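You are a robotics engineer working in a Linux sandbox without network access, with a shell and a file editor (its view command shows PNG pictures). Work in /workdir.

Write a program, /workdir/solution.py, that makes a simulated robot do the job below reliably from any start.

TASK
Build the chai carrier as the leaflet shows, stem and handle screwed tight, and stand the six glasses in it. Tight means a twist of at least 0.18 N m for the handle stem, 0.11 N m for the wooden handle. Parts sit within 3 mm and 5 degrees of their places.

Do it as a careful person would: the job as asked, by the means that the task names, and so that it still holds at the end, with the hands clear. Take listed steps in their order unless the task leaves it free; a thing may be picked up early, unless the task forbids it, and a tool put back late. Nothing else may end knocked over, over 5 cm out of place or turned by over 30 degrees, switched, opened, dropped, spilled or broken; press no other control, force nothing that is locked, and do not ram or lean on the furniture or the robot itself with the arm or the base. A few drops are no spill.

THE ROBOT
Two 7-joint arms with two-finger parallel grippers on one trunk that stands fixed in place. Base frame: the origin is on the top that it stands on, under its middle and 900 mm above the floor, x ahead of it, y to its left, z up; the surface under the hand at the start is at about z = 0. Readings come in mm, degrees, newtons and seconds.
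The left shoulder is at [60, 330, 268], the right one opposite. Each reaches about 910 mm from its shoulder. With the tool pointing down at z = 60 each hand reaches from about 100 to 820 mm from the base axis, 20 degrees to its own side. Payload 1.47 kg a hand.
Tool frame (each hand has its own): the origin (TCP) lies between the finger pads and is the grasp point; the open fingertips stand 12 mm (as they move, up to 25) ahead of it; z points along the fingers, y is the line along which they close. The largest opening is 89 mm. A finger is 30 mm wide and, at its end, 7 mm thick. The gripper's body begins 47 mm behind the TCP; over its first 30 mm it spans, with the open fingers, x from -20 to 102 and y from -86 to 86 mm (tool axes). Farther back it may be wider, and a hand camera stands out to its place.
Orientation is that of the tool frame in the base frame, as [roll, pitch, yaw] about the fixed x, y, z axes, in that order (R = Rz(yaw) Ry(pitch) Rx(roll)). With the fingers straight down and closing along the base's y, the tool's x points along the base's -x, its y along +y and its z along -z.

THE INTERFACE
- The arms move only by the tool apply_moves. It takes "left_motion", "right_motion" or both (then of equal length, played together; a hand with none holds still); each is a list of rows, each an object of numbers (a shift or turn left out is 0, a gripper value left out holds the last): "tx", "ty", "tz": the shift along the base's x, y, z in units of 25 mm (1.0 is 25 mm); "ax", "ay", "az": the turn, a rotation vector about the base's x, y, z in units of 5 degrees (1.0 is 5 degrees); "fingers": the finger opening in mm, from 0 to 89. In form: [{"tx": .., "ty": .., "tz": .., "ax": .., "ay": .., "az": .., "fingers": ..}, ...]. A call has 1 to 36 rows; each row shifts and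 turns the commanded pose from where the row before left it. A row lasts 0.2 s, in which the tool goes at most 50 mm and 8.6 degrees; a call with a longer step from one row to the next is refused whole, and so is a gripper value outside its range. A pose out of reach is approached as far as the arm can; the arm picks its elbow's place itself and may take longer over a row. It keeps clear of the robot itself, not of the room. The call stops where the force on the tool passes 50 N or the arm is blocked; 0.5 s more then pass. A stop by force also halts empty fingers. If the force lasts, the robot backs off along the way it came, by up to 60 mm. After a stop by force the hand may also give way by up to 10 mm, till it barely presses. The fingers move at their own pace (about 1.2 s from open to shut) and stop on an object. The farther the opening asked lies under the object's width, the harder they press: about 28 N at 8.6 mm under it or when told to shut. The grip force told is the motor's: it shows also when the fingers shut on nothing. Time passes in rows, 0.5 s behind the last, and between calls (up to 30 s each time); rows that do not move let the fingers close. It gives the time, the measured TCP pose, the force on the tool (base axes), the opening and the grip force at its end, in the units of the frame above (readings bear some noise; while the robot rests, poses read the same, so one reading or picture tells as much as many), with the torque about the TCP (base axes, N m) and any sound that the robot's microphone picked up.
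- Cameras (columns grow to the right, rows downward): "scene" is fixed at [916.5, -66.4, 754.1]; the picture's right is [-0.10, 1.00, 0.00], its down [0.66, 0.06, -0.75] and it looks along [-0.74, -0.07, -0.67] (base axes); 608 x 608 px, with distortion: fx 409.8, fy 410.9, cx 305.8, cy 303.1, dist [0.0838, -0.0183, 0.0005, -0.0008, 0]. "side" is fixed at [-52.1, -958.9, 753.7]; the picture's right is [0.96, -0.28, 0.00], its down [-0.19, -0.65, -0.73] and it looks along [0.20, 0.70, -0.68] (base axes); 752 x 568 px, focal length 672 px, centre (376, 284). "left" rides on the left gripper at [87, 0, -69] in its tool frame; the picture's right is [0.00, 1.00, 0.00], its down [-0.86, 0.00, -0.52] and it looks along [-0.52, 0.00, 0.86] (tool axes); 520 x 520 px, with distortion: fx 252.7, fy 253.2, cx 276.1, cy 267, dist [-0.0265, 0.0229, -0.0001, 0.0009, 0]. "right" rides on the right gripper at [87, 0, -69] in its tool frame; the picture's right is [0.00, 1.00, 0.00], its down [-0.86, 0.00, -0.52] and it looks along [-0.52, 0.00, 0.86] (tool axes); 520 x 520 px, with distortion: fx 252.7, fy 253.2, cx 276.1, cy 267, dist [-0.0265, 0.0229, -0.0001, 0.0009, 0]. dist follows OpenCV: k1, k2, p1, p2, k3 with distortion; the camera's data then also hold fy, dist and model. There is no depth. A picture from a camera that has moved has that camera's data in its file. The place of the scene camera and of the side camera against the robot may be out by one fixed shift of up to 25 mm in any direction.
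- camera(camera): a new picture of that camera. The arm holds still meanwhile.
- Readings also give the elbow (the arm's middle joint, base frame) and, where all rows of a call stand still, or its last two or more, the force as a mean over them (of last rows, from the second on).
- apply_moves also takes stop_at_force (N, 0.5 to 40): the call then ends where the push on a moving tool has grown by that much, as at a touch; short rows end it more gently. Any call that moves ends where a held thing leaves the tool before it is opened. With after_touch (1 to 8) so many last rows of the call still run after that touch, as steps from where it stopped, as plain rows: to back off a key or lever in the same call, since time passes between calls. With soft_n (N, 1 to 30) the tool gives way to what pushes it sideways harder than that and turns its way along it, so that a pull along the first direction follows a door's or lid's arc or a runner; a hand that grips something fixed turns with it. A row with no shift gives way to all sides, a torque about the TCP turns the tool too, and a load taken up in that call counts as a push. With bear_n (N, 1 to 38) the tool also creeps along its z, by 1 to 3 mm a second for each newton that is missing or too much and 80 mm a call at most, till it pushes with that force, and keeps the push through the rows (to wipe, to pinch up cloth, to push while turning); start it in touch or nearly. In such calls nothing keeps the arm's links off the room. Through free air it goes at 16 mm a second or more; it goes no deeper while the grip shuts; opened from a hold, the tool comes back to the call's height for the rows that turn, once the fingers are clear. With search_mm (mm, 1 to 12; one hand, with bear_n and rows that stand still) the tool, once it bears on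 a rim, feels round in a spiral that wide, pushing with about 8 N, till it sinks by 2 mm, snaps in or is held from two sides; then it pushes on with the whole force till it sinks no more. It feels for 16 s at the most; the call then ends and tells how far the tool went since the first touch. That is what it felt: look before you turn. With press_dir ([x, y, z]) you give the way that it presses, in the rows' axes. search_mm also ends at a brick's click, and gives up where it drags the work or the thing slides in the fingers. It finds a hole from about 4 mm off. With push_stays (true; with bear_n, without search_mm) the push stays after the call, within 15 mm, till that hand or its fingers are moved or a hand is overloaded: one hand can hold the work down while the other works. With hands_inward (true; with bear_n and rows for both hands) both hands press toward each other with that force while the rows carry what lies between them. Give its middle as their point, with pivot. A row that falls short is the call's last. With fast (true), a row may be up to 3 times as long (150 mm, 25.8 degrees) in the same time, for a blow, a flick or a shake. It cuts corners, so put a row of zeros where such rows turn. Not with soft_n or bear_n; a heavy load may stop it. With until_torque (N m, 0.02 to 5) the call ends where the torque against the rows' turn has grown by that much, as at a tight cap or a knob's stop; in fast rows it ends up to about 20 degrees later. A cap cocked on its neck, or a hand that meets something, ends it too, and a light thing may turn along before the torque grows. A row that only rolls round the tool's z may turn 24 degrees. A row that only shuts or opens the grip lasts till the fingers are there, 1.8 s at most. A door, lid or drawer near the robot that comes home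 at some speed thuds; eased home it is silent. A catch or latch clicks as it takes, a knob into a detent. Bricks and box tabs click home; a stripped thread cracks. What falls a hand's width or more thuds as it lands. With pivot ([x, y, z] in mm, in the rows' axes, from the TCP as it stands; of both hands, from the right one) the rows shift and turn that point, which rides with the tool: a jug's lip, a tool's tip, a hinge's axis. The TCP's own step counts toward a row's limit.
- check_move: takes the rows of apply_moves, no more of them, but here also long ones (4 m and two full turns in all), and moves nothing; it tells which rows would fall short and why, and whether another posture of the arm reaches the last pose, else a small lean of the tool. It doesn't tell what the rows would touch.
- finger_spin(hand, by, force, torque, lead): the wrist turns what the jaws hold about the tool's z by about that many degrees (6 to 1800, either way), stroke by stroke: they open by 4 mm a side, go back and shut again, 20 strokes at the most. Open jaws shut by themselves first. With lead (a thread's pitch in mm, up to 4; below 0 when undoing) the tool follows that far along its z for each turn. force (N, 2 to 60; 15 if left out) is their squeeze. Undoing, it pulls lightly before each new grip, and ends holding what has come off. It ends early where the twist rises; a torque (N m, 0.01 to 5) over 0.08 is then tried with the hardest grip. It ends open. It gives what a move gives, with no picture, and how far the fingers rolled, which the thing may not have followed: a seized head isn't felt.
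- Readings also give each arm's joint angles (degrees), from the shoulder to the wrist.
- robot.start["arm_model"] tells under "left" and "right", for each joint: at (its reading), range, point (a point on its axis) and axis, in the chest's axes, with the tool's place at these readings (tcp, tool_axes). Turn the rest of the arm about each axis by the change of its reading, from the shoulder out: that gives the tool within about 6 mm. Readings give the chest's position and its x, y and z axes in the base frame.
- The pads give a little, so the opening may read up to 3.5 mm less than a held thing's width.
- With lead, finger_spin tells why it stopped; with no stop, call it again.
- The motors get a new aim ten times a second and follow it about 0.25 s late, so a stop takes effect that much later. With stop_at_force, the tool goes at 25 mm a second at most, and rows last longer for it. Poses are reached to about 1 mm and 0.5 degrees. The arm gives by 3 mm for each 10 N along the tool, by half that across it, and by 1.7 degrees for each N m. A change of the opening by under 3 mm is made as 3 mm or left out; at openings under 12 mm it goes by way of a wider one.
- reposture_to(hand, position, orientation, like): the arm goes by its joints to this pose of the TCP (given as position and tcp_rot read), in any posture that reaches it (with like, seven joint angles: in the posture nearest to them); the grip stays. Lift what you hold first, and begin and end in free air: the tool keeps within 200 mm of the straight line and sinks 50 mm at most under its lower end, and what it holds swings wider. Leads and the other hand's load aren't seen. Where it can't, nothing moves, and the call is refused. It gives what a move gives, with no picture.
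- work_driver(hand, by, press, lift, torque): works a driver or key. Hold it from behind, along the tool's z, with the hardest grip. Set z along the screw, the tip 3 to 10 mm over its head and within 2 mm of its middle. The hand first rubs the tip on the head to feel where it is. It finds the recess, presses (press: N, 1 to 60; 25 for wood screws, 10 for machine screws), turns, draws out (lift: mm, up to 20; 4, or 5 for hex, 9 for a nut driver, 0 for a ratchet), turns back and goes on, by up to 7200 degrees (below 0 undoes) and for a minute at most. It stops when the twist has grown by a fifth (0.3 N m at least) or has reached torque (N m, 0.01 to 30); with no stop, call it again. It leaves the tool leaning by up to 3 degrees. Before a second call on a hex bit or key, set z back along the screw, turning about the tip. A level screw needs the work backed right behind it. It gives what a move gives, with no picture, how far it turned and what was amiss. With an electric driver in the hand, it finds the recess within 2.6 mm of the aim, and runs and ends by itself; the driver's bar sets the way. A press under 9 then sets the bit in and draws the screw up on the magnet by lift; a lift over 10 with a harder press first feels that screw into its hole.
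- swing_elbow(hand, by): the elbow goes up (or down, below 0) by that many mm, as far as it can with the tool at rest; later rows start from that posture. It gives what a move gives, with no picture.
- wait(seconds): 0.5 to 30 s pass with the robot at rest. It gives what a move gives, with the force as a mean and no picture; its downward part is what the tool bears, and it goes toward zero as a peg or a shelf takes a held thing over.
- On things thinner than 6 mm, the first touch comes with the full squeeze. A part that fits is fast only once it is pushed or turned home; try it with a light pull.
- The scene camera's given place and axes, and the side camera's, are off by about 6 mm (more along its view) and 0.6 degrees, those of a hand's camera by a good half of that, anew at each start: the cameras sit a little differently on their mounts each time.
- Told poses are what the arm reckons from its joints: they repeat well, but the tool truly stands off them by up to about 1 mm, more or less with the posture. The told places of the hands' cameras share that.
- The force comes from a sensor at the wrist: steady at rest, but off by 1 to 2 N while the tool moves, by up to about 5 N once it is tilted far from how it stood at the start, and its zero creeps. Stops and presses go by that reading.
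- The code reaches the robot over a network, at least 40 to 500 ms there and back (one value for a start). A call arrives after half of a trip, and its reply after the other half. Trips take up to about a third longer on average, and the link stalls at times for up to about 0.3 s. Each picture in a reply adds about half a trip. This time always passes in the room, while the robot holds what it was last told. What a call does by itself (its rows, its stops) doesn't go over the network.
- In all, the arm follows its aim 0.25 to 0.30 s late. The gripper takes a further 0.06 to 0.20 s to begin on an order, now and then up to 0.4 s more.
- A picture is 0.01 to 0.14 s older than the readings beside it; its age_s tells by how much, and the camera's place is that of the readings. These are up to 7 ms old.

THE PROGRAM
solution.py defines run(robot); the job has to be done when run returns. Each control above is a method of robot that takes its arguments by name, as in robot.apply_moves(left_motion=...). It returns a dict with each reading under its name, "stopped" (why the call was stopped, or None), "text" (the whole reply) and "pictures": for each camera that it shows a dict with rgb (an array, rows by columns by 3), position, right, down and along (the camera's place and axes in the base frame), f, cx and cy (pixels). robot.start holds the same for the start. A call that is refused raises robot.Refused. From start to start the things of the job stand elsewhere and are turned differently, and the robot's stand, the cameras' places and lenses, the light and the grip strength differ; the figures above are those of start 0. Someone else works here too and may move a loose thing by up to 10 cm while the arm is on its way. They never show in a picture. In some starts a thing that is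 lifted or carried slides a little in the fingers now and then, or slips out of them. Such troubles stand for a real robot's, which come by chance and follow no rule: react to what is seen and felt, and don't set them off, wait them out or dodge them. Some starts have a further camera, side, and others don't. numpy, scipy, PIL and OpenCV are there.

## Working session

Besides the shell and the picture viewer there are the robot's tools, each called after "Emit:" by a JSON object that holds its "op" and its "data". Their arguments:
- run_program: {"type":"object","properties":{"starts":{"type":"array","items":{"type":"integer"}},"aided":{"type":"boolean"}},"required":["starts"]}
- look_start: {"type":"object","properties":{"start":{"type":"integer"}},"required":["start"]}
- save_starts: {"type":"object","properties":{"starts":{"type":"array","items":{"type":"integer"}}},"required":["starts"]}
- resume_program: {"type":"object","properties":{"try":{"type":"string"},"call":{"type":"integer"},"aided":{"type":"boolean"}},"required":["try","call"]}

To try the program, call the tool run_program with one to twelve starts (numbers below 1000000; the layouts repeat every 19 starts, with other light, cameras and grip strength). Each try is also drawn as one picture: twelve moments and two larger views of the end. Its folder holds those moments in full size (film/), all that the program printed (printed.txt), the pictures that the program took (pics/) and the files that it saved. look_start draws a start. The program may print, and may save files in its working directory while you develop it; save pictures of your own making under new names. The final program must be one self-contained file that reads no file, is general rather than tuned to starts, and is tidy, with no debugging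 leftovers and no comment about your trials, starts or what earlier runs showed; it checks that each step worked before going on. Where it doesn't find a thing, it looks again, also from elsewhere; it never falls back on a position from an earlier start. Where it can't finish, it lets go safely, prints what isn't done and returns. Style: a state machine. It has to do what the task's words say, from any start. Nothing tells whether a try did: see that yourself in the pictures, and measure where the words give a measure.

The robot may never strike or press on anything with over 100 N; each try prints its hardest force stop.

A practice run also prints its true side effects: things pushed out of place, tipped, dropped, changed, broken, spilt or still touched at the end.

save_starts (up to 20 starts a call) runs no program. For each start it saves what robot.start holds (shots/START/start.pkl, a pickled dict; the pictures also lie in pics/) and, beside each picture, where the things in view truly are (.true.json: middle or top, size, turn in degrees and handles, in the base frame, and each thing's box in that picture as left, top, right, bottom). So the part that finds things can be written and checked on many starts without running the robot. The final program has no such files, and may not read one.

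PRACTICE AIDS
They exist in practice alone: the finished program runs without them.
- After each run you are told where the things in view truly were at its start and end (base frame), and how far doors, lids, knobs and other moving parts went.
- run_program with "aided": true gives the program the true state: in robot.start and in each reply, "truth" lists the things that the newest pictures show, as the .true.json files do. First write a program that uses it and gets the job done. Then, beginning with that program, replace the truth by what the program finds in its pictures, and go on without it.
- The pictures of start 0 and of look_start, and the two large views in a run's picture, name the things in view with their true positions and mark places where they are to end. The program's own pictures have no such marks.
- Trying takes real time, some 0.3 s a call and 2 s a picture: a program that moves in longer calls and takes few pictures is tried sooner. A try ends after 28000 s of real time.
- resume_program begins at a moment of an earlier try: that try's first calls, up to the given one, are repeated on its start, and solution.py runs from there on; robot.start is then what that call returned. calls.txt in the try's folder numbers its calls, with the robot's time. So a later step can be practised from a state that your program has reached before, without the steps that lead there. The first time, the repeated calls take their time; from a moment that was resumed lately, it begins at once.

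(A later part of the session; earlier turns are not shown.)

Emit:
{"op": "run_program", "data": {"starts": [448,449,450,451,452,453,454,455,456,457,458,459]}}

```text
start 448: the program ran to its end; ended at 979 s after 488 calls; force stops 0; side effects: none; picture: runs/073_start448/film.png
truly, at the start (base frame, mm): carrier base middle [262.0, -207.0, 39.0], turned -89.0 degrees; glass rack middle [236.0, -521.0, 23.0], turned -90.0 degrees; brass pillar middle [429.0, -380.0, 36.0], turned 90.0 degrees; brass pillar middle [429.0, -420.0, 36.0], turned 90.0 degrees; brass pillar middle [429.0, -460.0, 36.0], turned 90.0 degrees; brass pillar middle [429.0, -500.0, 36.0], turned 90.0 degrees; chai glass middle [100.0, 39.0, 43.0], turned 76.0 degrees; chai glass middle [404.0, -88.0, 43.0], turned -4.0 degrees; chai glass middle [279.0, 63.0, 43.0], turned 40.0 degrees; chai glass middle [414.0, 196.0, 43.0], turned -113.0 degrees; chai glass middle [381.0, 89.0, 43.0], turned 178.0 degrees; chai glass middle [248.0, 211.0, 43.0], turned 69.0 degrees; handle stem middle [122.0, 129.0, 13.0], turned -174.0 degrees; wooden handle middle [429.0, -552.0, 32.0], turned 0.0 degrees; leaflet middle [602.0, -66.0, 133.0], turned -88.0 degrees; watering can middle [650.0, -420.0, 105.0], turned 160.0 degrees
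truly, at the end (base frame, mm): carrier base middle [285.0, -197.0, 39.0], turned -89.0 degrees; glass rack middle [286.0, -197.0, 59.0], turned 91.0 degrees; brass pillar middle [359.0, -314.0, 36.0], turned -180.0 degrees; brass pillar middle [211.0, -80.0, 36.0], turned 176.0 degrees; brass pillar middle [355.0, -78.0, 36.0], turned -174.0 degrees; brass pillar middle [215.0, -316.0, 36.0], turned -130.0 degrees; chai glass middle [332.0, -275.0, 59.0], turned -14.0 degrees; chai glass middle [329.0, -196.0, 59.0], turned -27.0 degrees; chai glass middle [242.0, -198.0, 59.0], turned -123.0 degrees; chai glass middle [243.0, -277.0, 59.0], turned 58.0 degrees; chai glass middle [330.0, -118.0, 59.0], turned -172.0 degrees; chai glass middle [241.0, -120.0, 59.0], turned 179.0 degrees; handle stem middle [285.0, -197.0, 107.0], turned -48.0 degrees; wooden handle middle [285.0, -197.0, 156.0], turned 93.0 degrees; plate rest middle [236.0, -521.0, 10.0], turned -90.0 degrees
truly, parts that move: spray bottle trigger turns from 0 (shut) to 20 (open) degrees: -0 at the start, -0 to -0 on the way, -0 at the end
The chai carrier is built and the six glasses stand in it.

start 449: the program ran to its end; ended at 935 s after 551 calls; force stops 0; side effects: none; picture: runs/073_start449/film.png
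truly, at the start (base frame, mm): carrier base middle [274.0, -200.0, 39.0], turned -90.0 degrees; glass rack middle [267.0, -524.0, 23.0], turned -79.0 degrees; brass pillar middle [429.0, -380.0, 36.0], turned 90.0 degrees; brass pillar middle [429.0, -420.0, 36.0], turned 90.0 degrees; brass pillar middle [429.0, -460.0, 36.0], turned 90.0 degrees; brass pillar middle [429.0, -500.0, 36.0], turned 90.0 degrees; chai glass middle [313.0, 267.0, 43.0], turned -5.0 degrees; chai glass middle [80.0, -85.0, 43.0], turned -47.0 degrees; chai glass middle [224.0, 102.0, 43.0], turned -76.0 degrees; chai glass middle [422.0, -269.0, 43.0], turned 34.0 degrees; chai glass middle [355.0, 33.0, 43.0], turned -130.0 degrees; chai glass middle [141.0, 61.0, 43.0], turned -80.0 degrees; handle stem middle [148.0, -223.0, 13.0], turned -125.0 degrees; wooden handle middle [429.0, -552.0, 32.0], turned 0.0 degrees; leaflet middle [592.0, -51.0, 133.0], turned -89.0 degrees; spray bottle trigger middle [767.0, -94.0, 225.0], turned to -0.0 degrees (shut 0.0, open 20.0)
truly, at the end (base frame, mm): carrier base middle [273.0, -201.0, 39.0], turned -90.0 degrees; glass rack middle [274.0, -201.0, 59.0], turned 90.0 degrees; brass pillar middle [346.0, -319.0, 36.0], turned -126.0 degrees; brass pillar middle [344.0, -83.0, 36.0], turned 160.0 degrees; brass pillar middle [201.0, -84.0, 36.0], turned -90.0 degrees; brass pillar middle [202.0, -319.0, 36.0], turned -97.0 degrees; chai glass middle [230.0, -280.0, 59.0], turned 145.0 degrees; chai glass middle [230.0, -202.0, 59.0], turned -139.0 degrees; chai glass middle [229.0, -124.0, 59.0], turned 111.0 degrees; chai glass middle [317.0, -201.0, 59.0], turned 55.0 degrees; chai glass middle [318.0, -123.0, 59.0], turned -89.0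 degrees; chai glass middle [319.0, -280.0, 59.0], turned -171.0 degrees; handle stem middle [273.0, -201.0, 107.0], turned -155.0 degrees; wooden handle middle [273.0, -201.0, 156.0], turned 93.0 degrees; plate rest middle [268.0, -525.0, 10.0], turned -80.0 degrees
truly, parts that move: spray bottle trigger turns from 0 (shut) to 20 (open) degrees: -0 at the start, -0 to -0 on the way, -0 at the end
The chai carrier is built and the six glasses stand in it.

start 450: the program ran to its end; ended at 959 s after 530 calls; force stops 0; side effects: none; picture: runs/073_start450/film.png
truly, at the start (base frame, mm): carrier base middle [198.0, -91.0, 39.0], turned -65.0 degrees; glass rack middle [263.0, -414.0, 23.0], turned -97.0 degrees; brass pillar middle [429.0, -280.0, 36.0], turned 90.0 degrees; brass pillar middle [429.0, -320.0, 36.0], turned 90.0 degrees; brass pillar middle [429.0, -360.0, 36.0], turned 90.0 degrees; brass pillar middle [429.0, -400.0, 36.0], turned 90.0 degrees; chai glass middle [389.0, -177.0, 43.0], turned 141.0 degrees; chai glass middle [314.0, 132.0, 43.0], turned -155.0 degrees; chai glass middle [411.0, 124.0, 43.0], turned -156.0 degrees; chai glass middle [341.0, 226.0, 43.0], turned -139.0 degrees; chai glass middle [96.0, 208.0, 43.0], turned 163.0 degrees; chai glass middle [195.0, 206.0, 43.0], turned 127.0 degrees; handle stem middle [394.0, -51.0, 13.0], turned 120.0 degrees; wooden handle middle [429.0, -452.0, 32.0], turned 0.0 degrees; parts board middle [429.0, -370.0, 12.0], turned -90.0 degrees; watering can middle [650.0, -320.0, 105.0], turned 160.0 degrees
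truly, at the end (base frame, mm): carrier base middle [210.0, -91.0, 39.0], turned -75.0 degrees; glass rack middle [210.0, -91.0, 59.0], turned 105.0 degrees; brass pillar middle [310.0, -187.0, 36.0], turned 11.0 degrees; brass pillar middle [249.0, 42.0, 36.0], turned 148.0 degrees; brass pillar middle [110.0, 4.0, 36.0], turned -15.0 degrees; brass pillar middle [170.0, -224.0, 36.0], turned -138.0 degrees; chai glass middle [253.0, -80.0, 59.0], turned 128.0 degrees; chai glass middle [168.0, -102.0, 59.0], turned 143.0 degrees; chai glass middle [233.0, -3.0, 59.0], turned -50.0 degrees; chai glass middle [186.0, -177.0, 59.0], turned -70.0 degrees; chai glass middle [147.0, -26.0, 59.0], turned -69.0 degrees; chai glass middle [273.0, -155.0, 59.0], turned -110.0 degrees; handle stem middle [210.0, -91.0, 107.0], turned 131.0 degrees; wooden handle middle [210.0, -91.0, 156.0], turned 106.0 degrees
truly, parts that move: spray bottle trigger turns from 0 (shut) to 20 (open) degrees: -0 at the start, -0 to -0 on the way, -0 at the end
The chai carrier is built and the six glasses stand in it.

start 451: the program ran to its end; ended at 967 s after 538 calls; force stops 0; side effects: none; picture: runs/073_start451/film.png
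truly, at the start (base frame, mm): carrier base middle [276.0, -99.0, 39.0], turned -92.0 degrees; glass rack middle [262.0, -394.0, 23.0], turned -98.0 degrees; brass pillar middle [429.0, -280.0, 36.0], turned 90.0 degrees; brass pillar middle [429.0, -320.0, 36.0], turned 90.0 degrees; brass pillar middle [429.0, -360.0, 36.0], turned 90.0 degrees; brass pillar middle [429.0, -400.0, 36.0], turned 90.0 degrees; chai glass middle [333.0, 246.0, 43.0], turned 14.0 degrees; chai glass middle [193.0, 105.0, 43.0], turned 94.0 degrees; chai glass middle [406.0, 115.0, 43.0], turned -90.0 degrees; chai glass middle [420.0, -127.0, 43.0], turned 14.0 degrees; chai glass middle [422.0, 255.0, 43.0], turned 99.0 degrees; chai glass middle [109.0, 84.0, 43.0], turned -90.0 degrees; handle stem middle [113.0, -85.0, 13.0], turned -94.0 degrees; wooden handle middle [429.0, -452.0, 32.0], turned 0.0 degrees; leaflet middle [593.0, 65.0, 133.0], turned -87.0 degrees; spray bottle trigger middle [767.0, 6.0, 225.0], turned to -0.0 degrees (shut 0.0, open 20.0)
truly, at the end (base frame, mm): carrier base middle [276.0, -103.0, 39.0], turned -92.0 degrees; glass rack middle [277.0, -104.0, 59.0], turned 88.0 degrees; brass pillar middle [345.0, -224.0, 36.0], turned 99.0 degrees; brass pillar middle [352.0, 12.0, 36.0], turned 132.0 degrees; brass pillar middle [208.0, 17.0, 36.0], turned 147.0 degrees; brass pillar middle [201.0, -219.0, 36.0], turned -6.0 degrees; chai glass middle [319.0, -185.0, 59.0], turned -41.0 degrees; chai glass middle [233.0, -103.0, 59.0], turned 82.0 degrees; chai glass middle [230.0, -180.0, 59.0], turned 103.0 degrees; chai glass middle [320.0, -105.0, 59.0], turned 30.0 degrees; chai glass middle [235.0, -26.0, 59.0], turned 30.0 degrees; chai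 glass middle [324.0, -28.0, 59.0], turned -93.0 degrees; handle stem middle [276.0, -103.0, 107.0], turned -68.0 degrees; wooden handle middle [276.0, -103.0, 156.0], turned 89.0 degrees
truly, parts that move: spray bottle trigger turns from 0 (shut) to 20 (open) degrees: -0 at the start, -0 to -0 on the way, -0 at the end
The chai carrier is built and the six glasses stand in it.

start 452: the program ran to its end; ended at 855 s after 457 calls; force stops 0; side effects: none; picture: runs/073_start452/film.png
truly, at the start (base frame, mm): carrier base middle [255.0, -114.0, 39.0], turned -83.0 degrees; glass rack middle [211.0, -417.0, 23.0], turned -94.0 degrees; brass pillar middle [429.0, -280.0, 36.0], turned 90.0 degrees; brass pillar middle [429.0, -320.0, 36.0], turned 90.0 degrees; brass pillar middle [429.0, -360.0, 36.0], turned 90.0 degrees; brass pillar middle [429.0, -400.0, 36.0], turned 90.0 degrees; chai glass middle [261.0, 97.0, 43.0], turned 105.0 degrees; chai glass middle [314.0, 233.0, 43.0], turned 57.0 degrees; chai glass middle [272.0, 357.0, 43.0], turned 153.0 degrees; chai glass middle [77.0, 141.0, 43.0], turned -77.0 degrees; chai glass middle [417.0, -53.0, 43.0], turned -53.0 degrees; chai glass middle [373.0, 82.0, 43.0], turned 102.0 degrees; handle stem middle [401.0, 313.0, 13.0], turned 80.0 degrees; wooden handle middle [429.0, -452.0, 32.0], turned 0.0 degrees; watering can middle [650.0, -320.0, 105.0], turned 160.0 degrees; parts board middle [429.0, -370.0, 12.0], turned -90.0 degrees
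truly, at the end (base frame, mm): carrier base middle [256.0, -116.0, 39.0], turned -83.0 degrees; glass rack middle [256.0, -115.0, 59.0], turned 97.0 degrees; brass pillar middle [341.0, -224.0, 36.0], turned 142.0 degrees; brass pillar middle [313.0, 10.0, 36.0], turned -156.0 degrees; brass pillar middle [170.0, -7.0, 36.0], turned -140.0 degrees; brass pillar middle [199.0, -241.0, 36.0], turned -109.0 degrees; chai glass middle [213.0, -121.0, 59.0], turned 145.0 degrees; chai glass middle [310.0, -187.0, 59.0], turned 73.0 degrees; chai glass middle [222.0, -198.0, 59.0], turned 176.0 degrees; chai glass middle [202.0, -43.0, 59.0], turned -61.0 degrees; chai glass middle [300.0, -110.0, 59.0], turned -33.0 degrees; chai glass middle [290.0, -33.0, 59.0], turned 4.0 degrees; handle stem middle [256.0, -116.0, 107.0], turned -141.0 degrees; wooden handle middle [256.0, -116.0, 156.0], turned 97.0 degrees; plate rest middle [211.0, -417.0, 10.0], turned -94.0 degrees
truly, parts that move: spray bottle trigger turns from 0 (shut) to 20 (open) degrees: -0 at the start, -0 to -0 on the way, -0 at the end
The chai carrier is built and the six glasses stand in it.

start 453: the program ran to its end; ended at 834 s after 467 calls; force stops 0; side effects: none; picture: runs/073_start453/film.png
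truly, at the start (base frame, mm): carrier base middle [274.0, -100.0, 39.0], turned -90.0 degrees; glass rack middle [245.0, -421.0, 23.0], turned -80.0 degrees; brass pillar middle [429.0, -280.0, 36.0], turned 90.0 degrees; brass pillar middle [429.0, -320.0, 36.0], turned 90.0 degrees; brass pillar middle [429.0, -360.0, 36.0], turned 90.0 degrees; brass pillar middle [429.0, -400.0, 36.0], turned 90.0 degrees; chai glass middle [207.0, 93.0, 43.0], turned -107.0 degrees; chai glass middle [98.0, -146.0, 43.0], turned 59.0 degrees; chai glass middle [421.0, -86.0, 43.0], turned 4.0 degrees; chai glass middle [371.0, 301.0, 43.0], turned -25.0 degrees; chai glass middle [358.0, 111.0, 43.0], turned 93.0 degrees; chai glass middle [122.0, 210.0, 43.0], turned -116.0 degrees; handle stem middle [293.0, 173.0, 13.0], turned -98.0 degrees; wooden handle middle [429.0, -452.0, 32.0], turned 0.0 degrees; leaflet middle [590.0, 34.0, 133.0], turned -83.0 degrees; watering can middle [650.0, -320.0, 105.0], turned 160.0 degrees
truly, at the end (base frame, mm): carrier base middle [274.0, -102.0, 39.0], turned -90.0 degrees; glass rack middle [274.0, -102.0, 59.0], turned 90.0 degrees; brass pillar middle [347.0, -220.0, 36.0], turned 102.0 degrees; brass pillar middle [346.0, 16.0, 36.0], turned 127.0 degrees; brass pillar middle [202.0, 15.0, 36.0], turned 96.0 degrees; brass pillar middle [203.0, -221.0, 36.0], turned -113.0 degrees; chai glass middle [319.0, -24.0, 59.0], turned -144.0 degrees; chai glass middle [230.0, -103.0, 59.0], turned 142.0 degrees; chai glass middle [318.0, -102.0, 59.0], turned 18.0 degrees; chai glass middle [231.0, -180.0, 59.0], turned 5.0 degrees; chai glass middle [320.0, -180.0, 59.0], turned 95.0 degrees; chai glass middle [230.0, -25.0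, 59.0], turned 3.0 degrees; handle stem middle [274.0, -102.0, 107.0], turned 32.0 degrees; wooden handle middle [274.0, -102.0, 156.0], turned 92.0 degrees; plate rest middle [245.0, -421.0, 10.0], turned -80.0 degrees
truly, parts that move: spray bottle trigger turns from 0 (shut) to 20 (open) degrees: -0 at the start, -0 to -0 on the way, -0 at the end
The chai carrier is built and the six glasses stand in it.

start 454: the program ran to its end; ended at 787 s after 478 calls; force stops 0; side effects: none; picture: runs/073_start454/film.png
truly, at the start (base frame, mm): carrier base middle [254.0, -256.0, 39.0], turned -88.0 degrees; glass rack middle [145.0, -587.0, 23.0], turned -60.0 degrees; brass pillar middle [377.0, -436.0, 36.0], turned 89.0 degrees; brass pillar middle [377.0, -476.0, 36.0], turned 89.0 degrees; brass pillar middle [377.0, -516.0, 36.0], turned 89.0 degrees; brass pillar middle [376.0, -556.0, 36.0], turned 89.0 degrees; chai glass middle [92.0, -198.0, 43.0], turned -150.0 degrees; chai glass middle [258.0, -64.0, 43.0], turned 12.0 degrees; chai glass middle [273.0, 43.0, 43.0], turned 103.0 degrees; chai glass middle [354.0, -52.0, 43.0], turned 140.0 degrees; chai glass middle [338.0, 133.0, 43.0], turned 34.0 degrees; chai glass middle [133.0, 27.0, 43.0], turned 140.0 degrees; handle stem middle [125.0, -84.0, 13.0], turned 52.0 degrees; wooden handle middle [376.0, -608.0, 32.0], turned -1.0 degrees; leaflet middle [529.0, -69.0, 133.0], turned -90.0 degrees; spray bottle trigger middle [718.0, -144.0, 225.0], turned to -0.0 degrees (shut 0.0, open 20.0)
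truly, at the end (base frame, mm): carrier base middle [312.0, -242.0, 39.0], turned -88.0 degrees; glass rack middle [312.0, -242.0, 59.0], turned 91.0 degrees; brass pillar middle [382.0, -123.0, 36.0], turned 125.0 degrees; brass pillar middle [237.0, -126.0, 36.0], turned 88.0 degrees; brass pillar middle [387.0, -358.0, 36.0], turned 80.0 degrees; brass pillar middle [243.0, -362.0, 36.0], turned -128.0 degrees; chai glass middle [266.0, -165.0, 59.0], turned 170.0 degrees; chai glass middle [357.0, -241.0, 59.0], turned -41.0 degrees; chai glass middle [354.0, -162.0, 59.0], turned 87.0 degrees; chai glass middle [267.0, -243.0, 59.0], turned 33.0 degrees; chai glass middle [270.0, -322.0, 59.0], turned -143.0 degrees; chai glass middle [358.0, -319.0, 59.0], turned 38.0 degrees; handle stem middle [312.0, -242.0, 107.0], turned 42.0 degrees; wooden handle middle [312.0, -242.0, 156.0], turned 89.0 degrees; plate rest middle [144.0, -587.0, 10.0], turned -60.0 degrees
truly, parts that move: spray bottle trigger turns from 0 (shut) to 20 (open) degrees: -0 at the start, -0 to -0 on the way, -0 at the end
The chai carrier is built and the six glasses stand in it.

start 455: the program ran to its end; ended at 835 s after 511 calls; force stops 0; side effects: none; picture: runs/073_start455/film.png
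truly, at the start (base frame, mm): carrier base middle [255.0, -117.0, 39.0], turned 169.0 degrees; glass rack middle [255.0, -385.0, 23.0], turned -77.0 degrees; brass pillar middle [429.0, -280.0, 36.0], turned 90.0 degrees; brass pillar middle [429.0, -320.0, 36.0], turned 90.0 degrees; brass pillar middle [429.0, -360.0, 36.0], turned 90.0 degrees; brass pillar middle [429.0, -400.0, 36.0], turned 90.0 degrees; chai glass middle [236.0, 109.0, 43.0], turned -179.0 degrees; chai glass middle [116.0, 50.0, 43.0], turned 38.0 degrees; chai glass middle [366.0, 122.0, 43.0], turned 179.0 degrees; chai glass middle [122.0, 215.0, 43.0], turned 45.0 degrees; chai glass middle [247.0, 285.0, 43.0], turned 82.0 degrees; chai glass middle [370.0, 221.0, 43.0], turned 111.0 degrees; handle stem middle [262.0, 189.0, 13.0], turned 146.0 degrees; wooden handle middle [429.0, -452.0, 32.0], turned 0.0 degrees; leaflet middle [580.0, 134.0, 133.0], turned -90.0 degrees; parts board middle [429.0, -370.0, 12.0], turned -90.0 degrees
truly, at the end (base frame, mm): carrier base middle [251.0, -119.0, 39.0], turned 169.0 degrees; glass rack middle [250.0, -119.0, 59.0], turned -11.0 degrees; brass pillar middle [352.0, -213.0, 36.0], turned 101.0 degrees; brass pillar middle [381.0, -72.0, 36.0], turned 32.0 degrees; brass pillar middle [150.0, -25.0, 36.0], turned 135.0 degrees; brass pillar middle [121.0, -166.0, 36.0], turned -79.0 degrees; chai glass middle [259.0, -77.0, 59.0], turned -25.0 degrees; chai glass middle [242.0, -162.0, 59.0], turned 45.0 degrees; chai glass middle [336.0, -91.0, 59.0], turned 141.0 degrees; chai glass middle [319.0, -177.0, 59.0], turned 87.0 degrees; chai glass middle [165.0, -147.0, 59.0], turned -135.0 degrees; chai glass middle [183.0, -61.0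, 59.0], turned 134.0 degrees; handle stem middle [251.0, -119.0, 107.0], turned -72.0 degrees; wooden handle middle [251.0, -119.0, 156.0], turned 169.0 degrees
The chai carrier is built and the six glasses stand in it.

start 456: the program ran to its end; ended at 820 s after 491 calls; force stops 0; side effects: none; picture: runs/073_start456/film.png
truly, at the start (base frame, mm): carrier base middle [274.0, -200.0, 39.0], turned -90.0 degrees; glass rack middle [235.0, -527.0, 23.0], turned -101.0 degrees; brass pillar middle [429.0, -380.0, 36.0], turned 90.0 degrees; brass pillar middle [429.0, -420.0, 36.0], turned 90.0 degrees; brass pillar middle [429.0, -460.0, 36.0], turned 90.0 degrees; brass pillar middle [429.0, -500.0, 36.0], turned 90.0 degrees; chai glass middle [25.0, -160.0, 43.0], turned -34.0 degrees; chai glass middle [417.0, -12.0, 43.0], turned 159.0 degrees; chai glass middle [178.0, -12.0, 43.0], turned -57.0 degrees; chai glass middle [397.0, 263.0, 43.0], turned 88.0 degrees; chai glass middle [278.0, 202.0, 43.0], turned 43.0 degrees; chai glass middle [322.0, 101.0, 43.0], turned -10.0 degrees; handle stem middle [420.0, -199.0, 13.0], turned 58.0 degrees; wooden handle middle [429.0, -552.0, 32.0], turned 0.0 degrees; leaflet middle [591.0, -21.0, 133.0], turned -91.0 degrees; parts board middle [429.0, -470.0, 12.0], turned -90.0 degrees
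truly, at the end (base frame, mm): carrier base middle [272.0, -202.0, 39.0], turned -90.0 degrees; glass rack middle [273.0, -203.0, 59.0], turned 90.0 degrees; brass pillar middle [344.0, -321.0, 36.0], turned -152.0 degrees; brass pillar middle [345.0, -85.0, 36.0], turned -161.0 degrees; brass pillar middle [201.0, -84.0, 36.0], turned -83.0 degrees; brass pillar middle [200.0, -320.0, 36.0], turned -135.0 degrees; chai glass middle [229.0, -124.0, 59.0], turned -115.0 degrees; chai glass middle [229.0, -203.0, 59.0], turned -174.0 degrees; chai glass middle [317.0, -203.0, 59.0], turned -122.0 degrees; chai glass middle [228.0, -281.0, 59.0], turned -115.0 degrees; chai glass middle [317.0, -282.0, 59.0], turned -68.0 degrees; chai glass middle [318.0, -125.0, 59.0], turned -32.0 degrees; handle stem middle [272.0, -202.0, 107.0], turned -71.0 degrees; wooden handle middle [272.0, -202.0, 156.0], turned 90.0 degrees; plate rest middle [235.0, -528.0, 10.0], turned -101.0 degrees
truly, parts that move: spray bottle trigger turns from 0 (shut) to 20 (open) degrees: -0 at the start, -0 to -0 on the way, -0 at the end
The chai carrier is built and the six glasses stand in it.

start 457: the program ran to its end; ended at 1057 s after 570 calls; force stops 0; side effects: none; picture: runs/073_start457/film.png
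truly, at the start (base frame, mm): carrier base middle [206.0, -33.0, 39.0], turned -173.0 degrees; glass rack middle [222.0, -336.0, 23.0], turned -91.0 degrees; brass pillar middle [429.0, -180.0, 36.0], turned 90.0 degrees; brass pillar middle [429.0, -220.0, 36.0], turned 90.0 degrees; brass pillar middle [429.0, -260.0, 36.0], turned 90.0 degrees; brass pillar middle [429.0, -300.0, 36.0], turned 90.0 degrees; chai glass middle [396.0, 75.0, 43.0], turned 90.0 degrees; chai glass middle [301.0, 186.0, 43.0], turned -166.0 degrees; chai glass middle [186.0, 291.0, 43.0], turned 4.0 degrees; chai glass middle [387.0, 257.0, 43.0], turned 81.0 degrees; chai glass middle [375.0, 359.0, 43.0], turned 23.0 degrees; chai glass middle [275.0, 308.0, 43.0], turned 96.0 degrees; handle stem middle [110.0, 147.0, 13.0], turned 11.0 degrees; wooden handle middle [429.0, -352.0, 32.0], turned 0.0 degrees; leaflet middle [586.0, 226.0, 133.0], turned -85.0 degrees; parts board middle [429.0, -270.0, 12.0], turned -90.0 degrees
truly, at the end (base frame, mm): carrier base middle [218.0, -33.0, 39.0], turned 178.0 degrees; glass rack middle [218.0, -32.0, 59.0], turned -2.0 degrees; brass pillar middle [334.0, -108.0, 36.0], turned 124.0 degrees; brass pillar middle [338.0, 35.0, 36.0], turned 115.0 degrees; brass pillar middle [102.0, 43.0, 36.0], turned -166.0 degrees; brass pillar middle [98.0, -101.0, 36.0], turned 167.0 degrees; chai glass middle [220.0, 12.0, 59.0], turned 112.0 degrees; chai glass middle [217.0, -76.0, 59.0], turned -165.0 degrees; chai glass middle [298.0, 8.0, 59.0], turned 3.0 degrees; chai glass middle [296.0, -80.0, 59.0], turned 88.0 degrees; chai glass middle [139.0, -74.0, 59.0], turned -173.0 degrees; chai glass middle [142.0, 14.0, 59.0], turned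 97.0 degrees; handle stem middle [218.0, -33.0, 107.0], turned -77.0 degrees; wooden handle middle [218.0, -33.0, 156.0], turned 179.0 degrees
truly, parts that move: spray bottle trigger turns from 0 (shut) to 20 (open) degrees: -0 at the start, -0 to -0 on the way, -0 at the end
The chai carrier is built and the six glasses stand in it.

start 458: the program ran to its end; ended at 1056 s after 522 calls; force stops 0; side effects: none; picture: runs/073_start458/film.png
truly, at the start (base frame, mm): carrier base middle [224.0, -250.0, 39.0], turned -90.0 degrees; glass rack middle [133.0, -550.0, 23.0], turned -99.0 degrees; brass pillar middle [379.0, -430.0, 36.0], turned 90.0 degrees; brass pillar middle [379.0, -470.0, 36.0], turned 90.0 degrees; brass pillar middle [379.0, -510.0, 36.0], turned 90.0 degrees; brass pillar middle [379.0, -550.0, 36.0], turned 90.0 degrees; chai glass middle [362.0, -279.0, 43.0], turned 113.0 degrees; chai glass middle [288.0, -67.0, 43.0], turned -70.0 degrees; chai glass middle [48.0, -233.0, 43.0], turned 19.0 degrees; chai glass middle [359.0, 25.0, 43.0], turned 133.0 degrees; chai glass middle [366.0, 123.0, 43.0], turned -93.0 degrees; chai glass middle [215.0, 155.0, 43.0], turned 175.0 degrees; handle stem middle [149.0, 40.0, 13.0], turned -113.0 degrees; wooden handle middle [379.0, -602.0, 32.0], turned 0.0 degrees; spray bottle trigger middle [717.0, -144.0, 225.0], turned to -0.0 degrees (shut 0.0, open 20.0); watering can middle [600.0, -470.0, 105.0], turned 160.0 degrees
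truly, at the end (base frame, mm): carrier base middle [305.0, -241.0, 39.0], turned -92.0 degrees; glass rack middle [305.0, -242.0, 59.0], turned 88.0 degrees; brass pillar middle [374.0, -362.0, 36.0], turned 123.0 degrees; brass pillar middle [380.0, -126.0, 36.0], turned 125.0 degrees; brass pillar middle [236.0, -122.0, 36.0], turned 86.0 degrees; brass pillar middle [230.0, -357.0, 36.0], turned -166.0 degrees; chai glass middle [352.0, -165.0, 59.0], turned -152.0 degrees; chai glass middle [349.0, -243.0, 59.0], turned 11.0 degrees; chai glass middle [263.0, -163.0, 59.0], turned -7.0 degrees; chai glass middle [261.0, -241.0, 59.0], turned 20.0 degrees; chai glass middle [347.0, -320.0, 59.0], turned -159.0 degrees; chai glass middle [259.0, -319.0, 59.0], turned 124.0 degrees; handle stem middle [305.0, -241.0, 107.0], turned -105.0 degrees; wooden handle middle [305.0, -241.0, 156.0], turned 90.0 degrees; plate rest middle [133.0, -550.0, 10.0], turned -99.0 degrees
truly, parts that move: spray bottle trigger turns from 0 (shut) to 20 (open) degrees: -0 at the start, -0 to -0 on the way, -0 at the end
The chai carrier is built and the six glasses stand in it.

start 459: the program ran to its end; ended at 867 s after 502 calls; force stops 0; side effects: none; picture: runs/073_start459/film.png
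truly, at the start (base frame, mm): carrier base middle [274.0, 0.0, 39.0], turned -90.0 degrees; glass rack middle [257.0, -343.0, 23.0], turned -103.0 degrees; brass pillar middle [429.0, -180.0, 36.0], turned 90.0 degrees; brass pillar middle [429.0, -220.0, 36.0], turned 90.0 degrees; brass pillar middle [429.0, -260.0, 36.0], turned 90.0 degrees; brass pillar middle [429.0, -300.0, 36.0], turned 90.0 degrees; chai glass middle [109.0, 136.0, 43.0], turned 46.0 degrees; chai glass middle [359.0, 395.0, 43.0], turned 49.0 degrees; chai glass middle [93.0, 28.0, 43.0], turned 76.0 degrees; chai glass middle [375.0, 275.0, 43.0], turned 59.0 degrees; chai glass middle [413.0, 126.0, 43.0], turned -18.0 degrees; chai glass middle [231.0, 224.0, 43.0], turned 129.0 degrees; handle stem middle [115.0, -67.0, 13.0], turned -134.0 degrees; wooden handle middle [429.0, -352.0, 32.0], turned 0.0 degrees; parts board middle [429.0, -270.0, 12.0], turned -90.0 degrees; watering can middle [650.0, -220.0, 105.0], turned 160.0 degrees
truly, at the end (base frame, mm): carrier base middle [274.0, 0.0, 39.0], turned -90.0 degrees; glass rack middle [274.0, 0.0, 59.0], turned -90.0 degrees; brass pillar middle [346.0, -118.0, 36.0], turned 91.0 degrees; brass pillar middle [202.0, -118.0, 36.0], turned 124.0 degrees; brass pillar middle [202.0, 118.0, 36.0], turned 162.0 degrees; brass pillar middle [346.0, 117.0, 36.0], turned 141.0 degrees; chai glass middle [318.0, -78.0, 59.0], turned 68.0 degrees; chai glass middle [230.0, 78.0, 59.0], turned -35.0 degrees; chai glass middle [230.0, 0.0, 59.0], turned 58.0 degrees; chai glass middle [230.0, -78.0, 59.0], turned 55.0 degrees; chai glass middle [317.0, 0.0, 59.0], turned -28.0 degrees; chai glass middle [317.0, 78.0, 59.0], turned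 176.0 degrees; handle stem middle [274.0, 0.0, 107.0], turned -24.0 degrees; wooden handle middle [274.0, 0.0, 156.0], turned -93.0 degrees
truly, parts that move: spray bottle trigger turns from 0 (shut) to 20 (open) degrees: -0 at the start, -0 to -0 on the way, -0 at the end
The chai carrier is built and the six glasses stand in it.
```

```bash
cd /workdir && cat > dev/ends073.txt <<'E'
448 285 -197 -89 | 286 -197 91 | 359 -314 211 -80 355 -78 215 -316 | 332 -275 329 -196 242 -198 243 -277 330 -118 241 -120 | 285 -197 | 285 -197 93
449 273 -201 -90 | 274 -201 90 | 346 -319 344 -83 201 -84 202 -319 | 230 -280 230 -202 229 -124 317 -201 318 -123 319 -280 | 273 -201 | 273 -201 93
450 210 -91 -75 | 210 -91 105 | 310 -187 249 42 110 4 170 -224 | 253 -80 168 -102 233 -3 186 -177 147 -26 273 -155 | 210 -91 | 210 -91 106
451 276 -103 -92 | 277 -104 88 | 345 -224 352 12 208 17 201 -219 | 319 -185 233 -103 230 -180 320 -105 235 -26 324 -28 | 276 -103 | 276 -103 89
452 256 -116 -83 | 256 -115 97 | 341 -224 313 10 170 -7 199 -241 | 213 -121 310 -187 222 -198 202 -43 300 -110 290 -33 | 256 -116 | 256 -116 97
453 274 -102 -90 | 274 -102 90 | 347 -220 346 16 202 15 203 -221 | 319 -24 230 -103 318 -102 231 -180 320 -180 230 -25 | 274 -102 | 274 -102 92
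454 312 -242 -88 | 312 -242 91 | 382 -123 237 -126 387 -358 243 -362 | 266 -165 357 -241 354 -162 267 -243 270 -322 358 -319 | 312 -242 | 312 -242 89
455 251 -119 169 | 250 -119 -11 | 352 -213 381 -72 150 -25 121 -166 | 259 -77 242 -162 336 -91 319 -177 165 -147 183 -61 | 251 -119 | 251 -119 169
456 272 -202 -90 | 273 -203 90 | 344 -321 345 -85 201 -84 200 -320 | 229 -124 229 -203 317 -203 228 -281 317 -282 318 -125 | 272 -202 | 272 -202 90
457 218 -33 178 | 218 -32 -2 | 334 -108 338 35 102 43 98 -101 | 220 12 217 -76 298 8 296 -80 139 -74 142 14 | 218 -33 | 218 -33 179
458 305 -241 -92 | 305 -242 88 | 374 -362 380 -126 236 -122 230 -357 | 352 -165 349 -243 263 -163 261 -241 347 -320 259 -319 | 305 -241 | 305 -241 90
459 274 0 -90 | 274 0 -90 | 346 -118 202 -118 202 118 346 117 | 318 -78 230 78 230 0 230 -78 317 0 317 78 | 274 0 | 274 0 -93
E
python dev/ends.py dev/ends073.txt; cmp solution.py dev/final_073.py && echo same
python - <<'E'
import glob,re
for d in sorted(glob.glob('/workdir/runs/073_*')):
    L=[l.split() for l in open(d+'/calls.txt')]
    names=[l[3] for l in L]
    # a survey = run of >=5 cameras with only reposture/check between
    s=''.join({'camera':'c','apply_moves':'m','reposture_to':'r','check_move':''}[n] for n in names)
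    sv=[(len(m[0].replace('r','').replace('m','')),L[[i for i,n in enumerate(names) if n!='check_move'][m.start()]][:2]) for m in re.finditer(r'(?:r+c){5,}',s)]
    print(d[-3:],'pictures',names.count('camera'),'sweeps',sv)
E
```

```text
448 pillars 0.2 rack 1.0/0° glasses [1.9 0.3 1.  1.5 2.3 1.3] distinct 6 handle 0.0/2°
449 pillars 0.6 rack 0.8/0° glasses [0.6 0.9 0.5 0.3 1.2 1.7] distinct 6 handle 0.4/3°
450 pillars 0.7 rack 0.4/0° glasses [0.7 1.  1.7 1.6 1.2 0.7] distinct 6 handle 0.4/1°
451 pillars 0.4 rack 0.7/0° glasses [2.4 1.  0.1 0.5 1.8 1.5] distinct 6 handle 0.7/1°
452 pillars 0.6 rack 0.6/0° glasses [1.  1.4 0.6 0.8 0.6 0.2] distinct 6 handle 0.6/0°
453 pillars 0.2 rack 0.7/0° glasses [0.9 0.6 0.6 0.7 1.1 0.3] distinct 6 handle 0.7/2°
454 pillars 1.0 rack 0.4/-1° glasses [0.5 0.8 1.1 1.3 0.7 0.3] distinct 6 handle 0.4/-3°
455 pillars 0.3 rack 1.0/0° glasses [1.4 0.3 0.5 0.7 0.9 0.7] distinct 6 handle 0.0/0°
456 pillars 0.2 rack 0.7/0° glasses [0.3 0.9 0.6 0.7 1.6 1.1] distinct 6 handle 0.7/0°
457 pillars 0.5 rack 0.8/0° glasses [1.  0.8 1.  1.6 0.4 0.7] distinct 6 handle 0.2/1°
458 pillars 0.7 rack 0.5/0° glasses [1.  0.3 0.6 0.7 0.6 0.7] distinct 6 handle 0.5/2°
459 pillars 0.7 rack 0.2/0° glasses [0.4 0.2 0.2 0.2 1.1 1.2] distinct 6 handle 0.2/-3°
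same
448 pictures 66 sweeps [(6, ['465', '935.3'])]
449 pictures 76 sweeps [(6, ['376', '617.8']), (6, ['528', '896.4'])]
450 pictures 74 sweeps [(6, ['283', '517.0']), (6, ['507', '918.9'])]
451 pictures 76 sweeps [(6, ['330', '589.5']), (6, ['515', '927.0'])]
452 pictures 61 sweeps [(6, ['434', '815.0'])]
453 pictures 64 sweeps [(6, ['444', '796.0'])]
454 pictures 66 sweeps [(6, ['455', '751.5'])]
455 pictures 68 sweeps [(6, ['488', '802.2'])]
456 pictures 68 sweeps [(6, ['468', '782.0'])]
457 pictures 84 sweeps [(13, ['214', '383.1']), (6, ['547', '1016.8'])]
458 pictures 74 sweeps [(6, ['67', '138.3']), (6, ['499', '1011.1'])]
459 pictures 67 sweeps [(6, ['479', '828.6'])]
```

View /workdir/runs/073_start457/film.png

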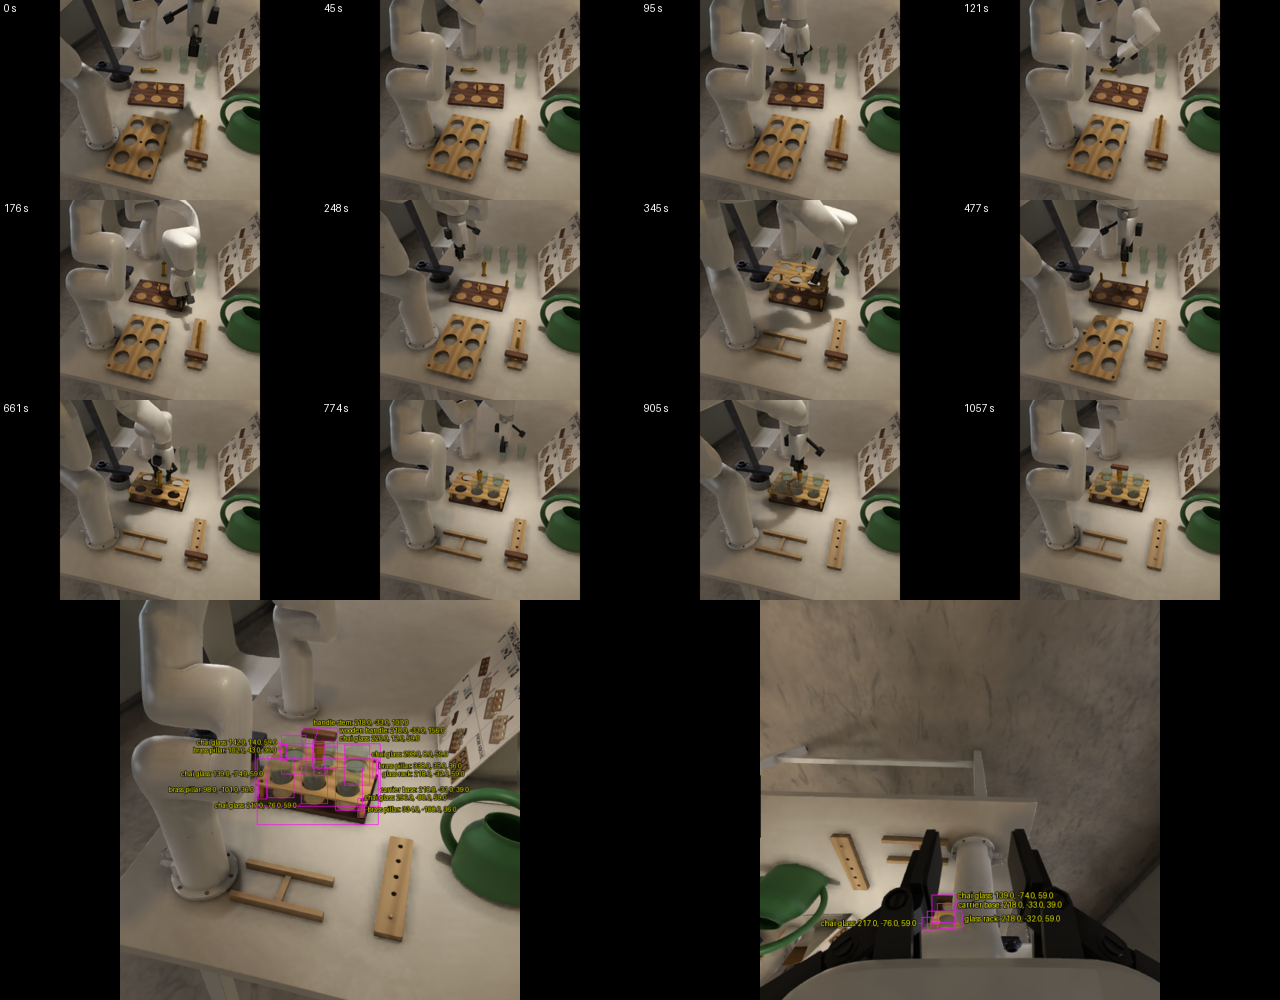

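```bash
cd /workdir && cat dev/sheet.py; for x in "449 376" "450 283" "451 330" "457 214" "458 67"; do set -- $x; echo "== $1"; awk -v c=$2 '$1>=c-26 && $1<=c+1 {printf "%s:%s:%s ", $1,$2,substr($4,1,3)}' runs/073_start$1/calls.txt; echo; done
```

```text
# sheet.py RUN lo hi [size]: the program's pictures with numbers lo..hi
import sys,glob,os
from PIL import Image,ImageDraw
run,lo,hi=sys.argv[1],int(sys.argv[2]),int(sys.argv[3]); s=int(sys.argv[4]) if len(sys.argv)>4 else 400
fs=sorted([f for f in glob.glob(f'runs/{run}/pics/*.png') if lo<=int(os.path.basename(f).split('_')[0])<=hi],key=lambda f:int(os.path.basename(f).split('_')[0]))
n=min(len(fs),1600//s); im=Image.new('RGB',(s*n,s*((len(fs)+n-1)//n)))
for i,f in enumerate(fs):
    p=Image.open(f).convert('RGB').resize((s,s)); ImageDraw.Draw(p).text((4,4),os.path.basename(f),fill='yellow'); im.paste(p,(i%n*s,i//n*s))
im.save('/tmp/sheet.png'); print([os.path.basename(f) for f in fs])
== 449
350:579.1:che 351:579.2:cam 352:581.0:app 353:582.7:app 354:586.0:app 355:587.6:app 356:589.1:app 357:589.2:cam 358:590.7:app 359:593.2:app 360:595.2:app 361:596.2:app 362:597.2:app 363:599.1:app 364:601.0:app 365:602.4:app 366:602.5:cam 367:604.0:app 368:606.1:rep 369:606.2:che 370:606.3:cam 371:608.1:app 372:610.6:app 373:611.8:app 374:613.6:app 375:615.3:app 376:617.8:rep 377:619.4:rep 
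== 450
257:472.1:app 258:474.6:app 259:476.7:app 260:478.4:app 261:480.2:app 262:482.1:rep 263:482.3:che 264:482.5:cam 265:484.4:app 266:486.2:app 267:489.6:app 268:491.5:app 269:493.1:app 270:493.2:cam 271:495.3:app 272:497.7:rep 273:500.1:rep 274:502.3:rep 275:504.4:rep 276:504.6:che 277:504.8:cam 278:506.7:app 279:509.2:app 280:510.6:app 281:512.5:app 282:514.4:app 283:517.0:rep 284:519.6:rep 
== 451
304:546.6:cam 305:549.3:app 306:551.0:app 307:554.6:app 308:556.5:app 309:558.0:app 310:558.2:cam 311:559.8:app 312:562.3:app 313:563.8:app 314:565.3:app 315:566.4:app 316:568.2:app 317:570.1:app 318:571.6:app 319:571.7:cam 320:573.5:app 321:575.8:rep 322:576.0:che 323:576.1:cam 324:578.8:app 325:581.3:app 326:582.6:app 327:584.4:app 328:585.7:app 329:586.8:app 330:589.5:rep 331:592.2:rep 
== 457
188:336.9:app 189:339.6:rep 190:341.6:rep 191:341.8:che 192:342.1:cam 193:344.5:app 194:346.3:app 195:350.1:app 196:351.0:app 197:354.0:app 198:355.0:app 199:357.5:app 200:358.9:app 201:361.7:app 202:362.7:app 203:364.7:rep 204:366.5:rep 205:366.7:che 206:367.0:cam 207:368.8:app 208:370.6:app 209:374.2:app 210:376.1:app 211:377.7:app 212:379.7:app 213:381.0:app 214:383.1:rep 215:387.9:rep 
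== 458
41:88.8:rep 42:89.2:che 43:89.6:cam 44:91.9:app 45:94.7:app 46:96.9:app 47:98.8:app 48:100.8:app 49:102.8:rep 50:105.2:rep 51:105.6:che 52:106.0:cam 53:108.3:app 54:110.2:app 55:114.1:app 56:116.2:app 57:118.1:app 58:120.8:app 59:124.6:rep 60:124.9:che 61:125.3:cam 62:127.3:app 63:130.1:app 64:131.7:app 65:133.8:app 66:135.8:app 67:138.3:rep 68:140.8:rep 
```

```bash
cd /workdir && cat > solution.py <<'E'
def run(robot):
    s=robot.start
    print('stopped:',s['stopped'],'| widths',s['left_gripper_width'],s['right_gripper_width'],'| L',s['left_position'],'R',s['right_position'],s['right_wrist_force'],s['right_torque'],[l for l in s['text'].split('\n') if 'sound' in l or 'heard' in l])
    r=robot.camera(camera='scene')
    print([(t['name'],t['centre'],t['tilt']) for t in r['truth'] if t.get('tilt',0)>1 or 'glass' in t['name'] and t['centre'][2] not in (23,43,59)])
E
```

```text
(no output)
```

Emit:
{"op": "resume_program", "data": {"try": "073_start449", "call": 374, "aided": true}}

```text
start 449: the program ran to its end; ended at 614 s after 1 calls; force stops 0; side effects: none; picture: runs/074_start449/film.png
truly, at the start (base frame, mm): carrier base middle [274.0, -200.0, 39.0], turned -90.0 degrees; glass rack middle [267.0, -524.0, 23.0], turned -79.0 degrees; brass pillar middle [429.0, -380.0, 36.0], turned 90.0 degrees; brass pillar middle [429.0, -420.0, 36.0], turned 90.0 degrees; brass pillar middle [429.0, -460.0, 36.0], turned 90.0 degrees; brass pillar middle [429.0, -500.0, 36.0], turned 90.0 degrees; chai glass middle [313.0, 267.0, 43.0], turned -5.0 degrees; chai glass middle [80.0, -85.0, 43.0], turned -47.0 degrees; chai glass middle [224.0, 102.0, 43.0], turned -76.0 degrees; chai glass middle [422.0, -269.0, 43.0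], turned 34.0 degrees; chai glass middle [355.0, 33.0, 43.0], turned -130.0 degrees; chai glass middle [141.0, 61.0, 43.0], turned -80.0 degrees; handle stem middle [148.0, -223.0, 13.0], turned -125.0 degrees; wooden handle middle [429.0, -552.0, 32.0], turned 0.0 degrees; leaflet middle [592.0, -51.0, 133.0], turned -89.0 degrees; spray bottle trigger middle [767.0, -94.0, 225.0], turned to -0.0 degrees (shut 0.0, open 20.0)
truly, at the end (base frame, mm): carrier base middle [274.0, -202.0, 39.0], turned -90.0 degrees; glass rack middle [274.0, -202.0, 59.0], turned 90.0 degrees; brass pillar middle [346.0, -320.0, 36.0], turned -126.0 degrees; brass pillar middle [345.0, -83.0, 36.0], turned 160.0 degrees; brass pillar middle [201.0, -84.0, 36.0], turned -90.0 degrees; brass pillar middle [203.0, -320.0, 36.0], turned -97.0 degrees; chai glass middle [313.0, 267.0, 43.0], turned -5.0 degrees; chai glass middle [231.0, -203.0, 59.0], turned -139.0 degrees; chai glass middle [131.0, 123.0, 43.0], turned -79.0 degrees; chai glass middle [318.0, -201.0, 59.0], turned 55.0 degrees; chai glass middle [318.0, -123.0, 59.0], turned -89.0 degrees; chai glass middle [319.0, -281.0, 59.0], turned -171.0 degrees; handle stem middle [274.0, -202.0, 107.0], turned -155.0 degrees; wooden handle middle [429.0, -553.0, 32.0], turned 0.0 degrees; leaflet middle [592.0, -51.0, 133.0], turned -89.0 degrees
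truly, parts that move: spray bottle trigger turns from 0 (shut) to 20 (open) degrees: -0 at the start, -0 to -0 on the way, -0 at the end
stopped: None | widths 38.0 58.0 | L [72.5, 651.8, 348.9] R [224.7, 101.4, 100.3] [0.0, -0.2, -0.4] [0.05, 0.0, 0.01] []
[]
```

Emit:
{"op": "resume_program", "data": {"try": "073_start450", "call": 281, "aided": true}}

```text
start 450: the program ran to its end; ended at 513 s after 1 calls; force stops 0; side effects: none; picture: runs/075_start450/film.png
truly, at the start (base frame, mm): carrier base middle [198.0, -91.0, 39.0], turned -65.0 degrees; glass rack middle [263.0, -414.0, 23.0], turned -97.0 degrees; brass pillar middle [429.0, -280.0, 36.0], turned 90.0 degrees; brass pillar middle [429.0, -320.0, 36.0], turned 90.0 degrees; brass pillar middle [429.0, -360.0, 36.0], turned 90.0 degrees; brass pillar middle [429.0, -400.0, 36.0], turned 90.0 degrees; chai glass middle [389.0, -177.0, 43.0], turned 141.0 degrees; chai glass middle [314.0, 132.0, 43.0], turned -155.0 degrees; chai glass middle [411.0, 124.0, 43.0], turned -156.0 degrees; chai glass middle [341.0, 226.0, 43.0], turned -139.0 degrees; chai glass middle [96.0, 208.0, 43.0], turned 163.0 degrees; chai glass middle [195.0, 206.0, 43.0], turned 127.0 degrees; handle stem middle [394.0, -51.0, 13.0], turned 120.0 degrees; wooden handle middle [429.0, -452.0, 32.0], turned 0.0 degrees; parts board middle [429.0, -370.0, 12.0], turned -90.0 degrees; watering can middle [650.0, -320.0, 105.0], turned 160.0 degrees
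truly, at the end (base frame, mm): carrier base middle [210.0, -91.0, 39.0], turned -75.0 degrees; glass rack middle [210.0, -91.0, 59.0], turned 105.0 degrees; brass pillar middle [310.0, -187.0, 36.0], turned 11.0 degrees; brass pillar middle [249.0, 42.0, 36.0], turned 148.0 degrees; brass pillar middle [110.0, 4.0, 36.0], turned -15.0 degrees; brass pillar middle [171.0, -224.0, 36.0], turned -138.0 degrees; chai glass middle [253.0, -80.0, 59.0], turned 128.0 degrees; chai glass middle [240.0, 91.0, 43.0], turned -151.0 degrees; chai glass middle [411.0, 124.0, 43.0], turned -156.0 degrees; chai glass middle [341.0, 226.0, 43.0], turned -139.0 degrees; chai glass middle [96.0, 208.0, 43.0], turned 163.0 degrees; chai glass middle [195.0, 206.0, 43.0], turned 127.0 degrees; handle stem middle [210.0, -91.0, 107.0], turned 131.0 degrees; wooden handle middle [429.0, -452.0, 32.0], turned 0.0 degrees; leaflet middle [610.0, 55.0, 133.0], turned -91.0 degrees
truly, parts that move: spray bottle trigger turns from 0 (shut) to 20 (open) degrees: -0 at the start, -0 to -0 on the way, -0 at the end
stopped: None | widths 57.7 68.8 | L [313.1, 132.2, 100.8] R [71.1, -652.6, 348.5] [0.2, -0.3, 0.1] [0.06, 0.03, -0.01] []
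[]
```

Emit:
{"op": "resume_program", "data": {"try": "073_start451", "call": 328, "aided": true}}

```text
start 451: the program ran to its end; ended at 586 s after 1 calls; force stops 0; side effects: none; picture: runs/076_start451/film.png
truly, at the start (base frame, mm): carrier base middle [276.0, -99.0, 39.0], turned -92.0 degrees; glass rack middle [262.0, -394.0, 23.0], turned -98.0 degrees; brass pillar middle [429.0, -280.0, 36.0], turned 90.0 degrees; brass pillar middle [429.0, -320.0, 36.0], turned 90.0 degrees; brass pillar middle [429.0, -360.0, 36.0], turned 90.0 degrees; brass pillar middle [429.0, -400.0, 36.0], turned 90.0 degrees; chai glass middle [333.0, 246.0, 43.0], turned 14.0 degrees; chai glass middle [193.0, 105.0, 43.0], turned 94.0 degrees; chai glass middle [406.0, 115.0, 43.0], turned -90.0 degrees; chai glass middle [420.0, -127.0, 43.0], turned 14.0 degrees; chai glass middle [422.0, 255.0, 43.0], turned 99.0 degrees; chai glass middle [109.0, 84.0, 43.0], turned -90.0 degrees; handle stem middle [113.0, -85.0, 13.0], turned -94.0 degrees; wooden handle middle [429.0, -452.0, 32.0], turned 0.0 degrees; leaflet middle [593.0, 65.0, 133.0], turned -87.0 degrees; spray bottle trigger middle [767.0, 6.0, 225.0], turned to -0.0 degrees (shut 0.0, open 20.0)
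truly, at the end (base frame, mm): carrier base middle [276.0, -103.0, 39.0], turned -92.0 degrees; glass rack middle [276.0, -103.0, 59.0], turned 88.0 degrees; brass pillar middle [344.0, -223.0, 36.0], turned 99.0 degrees; brass pillar middle [352.0, 13.0, 36.0], turned 132.0 degrees; brass pillar middle [208.0, 17.0, 36.0], turned 147.0 degrees; brass pillar middle [200.0, -219.0, 36.0], turned -6.0 degrees; chai glass middle [333.0, 246.0, 43.0], turned 14.0 degrees; chai glass middle [232.0, -103.0, 59.0], turned 82.0 degrees; chai glass middle [423.0, 184.0, 25.0], turned -21.0 degrees; chai glass middle [320.0, -105.0, 59.0], turned 30.0 degrees; chai glass middle [422.0, 259.0, 43.0], turned 96.0 degrees; chai glass middle [324.0, -28.0, 59.0], turned -93.0 degrees; handle stem middle [276.0, -103.0, 107.0], turned -67.0 degrees; wooden handle middle [429.0, -452.0, 32.0], turned 0.0 degrees; leaflet middle [593.0, 65.0, 133.0], turned -87.0 degrees; spray bottle trigger middle [767.0, 6.0, 225.0], turned to -0.0 degrees (shut 0.0, open 20.0)
truly, parts that move: spray bottle trigger turns from 0 (shut) to 20 (open) degrees: -0 at the start, -0 to -0 on the way, -0 at the end
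stopped: stopped in row 5 (left hand): the held thing left the tool; the commanded pose is now the measured one | widths 48.4 68.4 | L [405.2, 116.4, 207.7] R [71.1, -652.4, 349.0] [-0.3, 0.8, 0.5] [-0.12, -0.04, 0.0] []
[('chai glass', [423.0, 184.0, 25.0], 85)]
```

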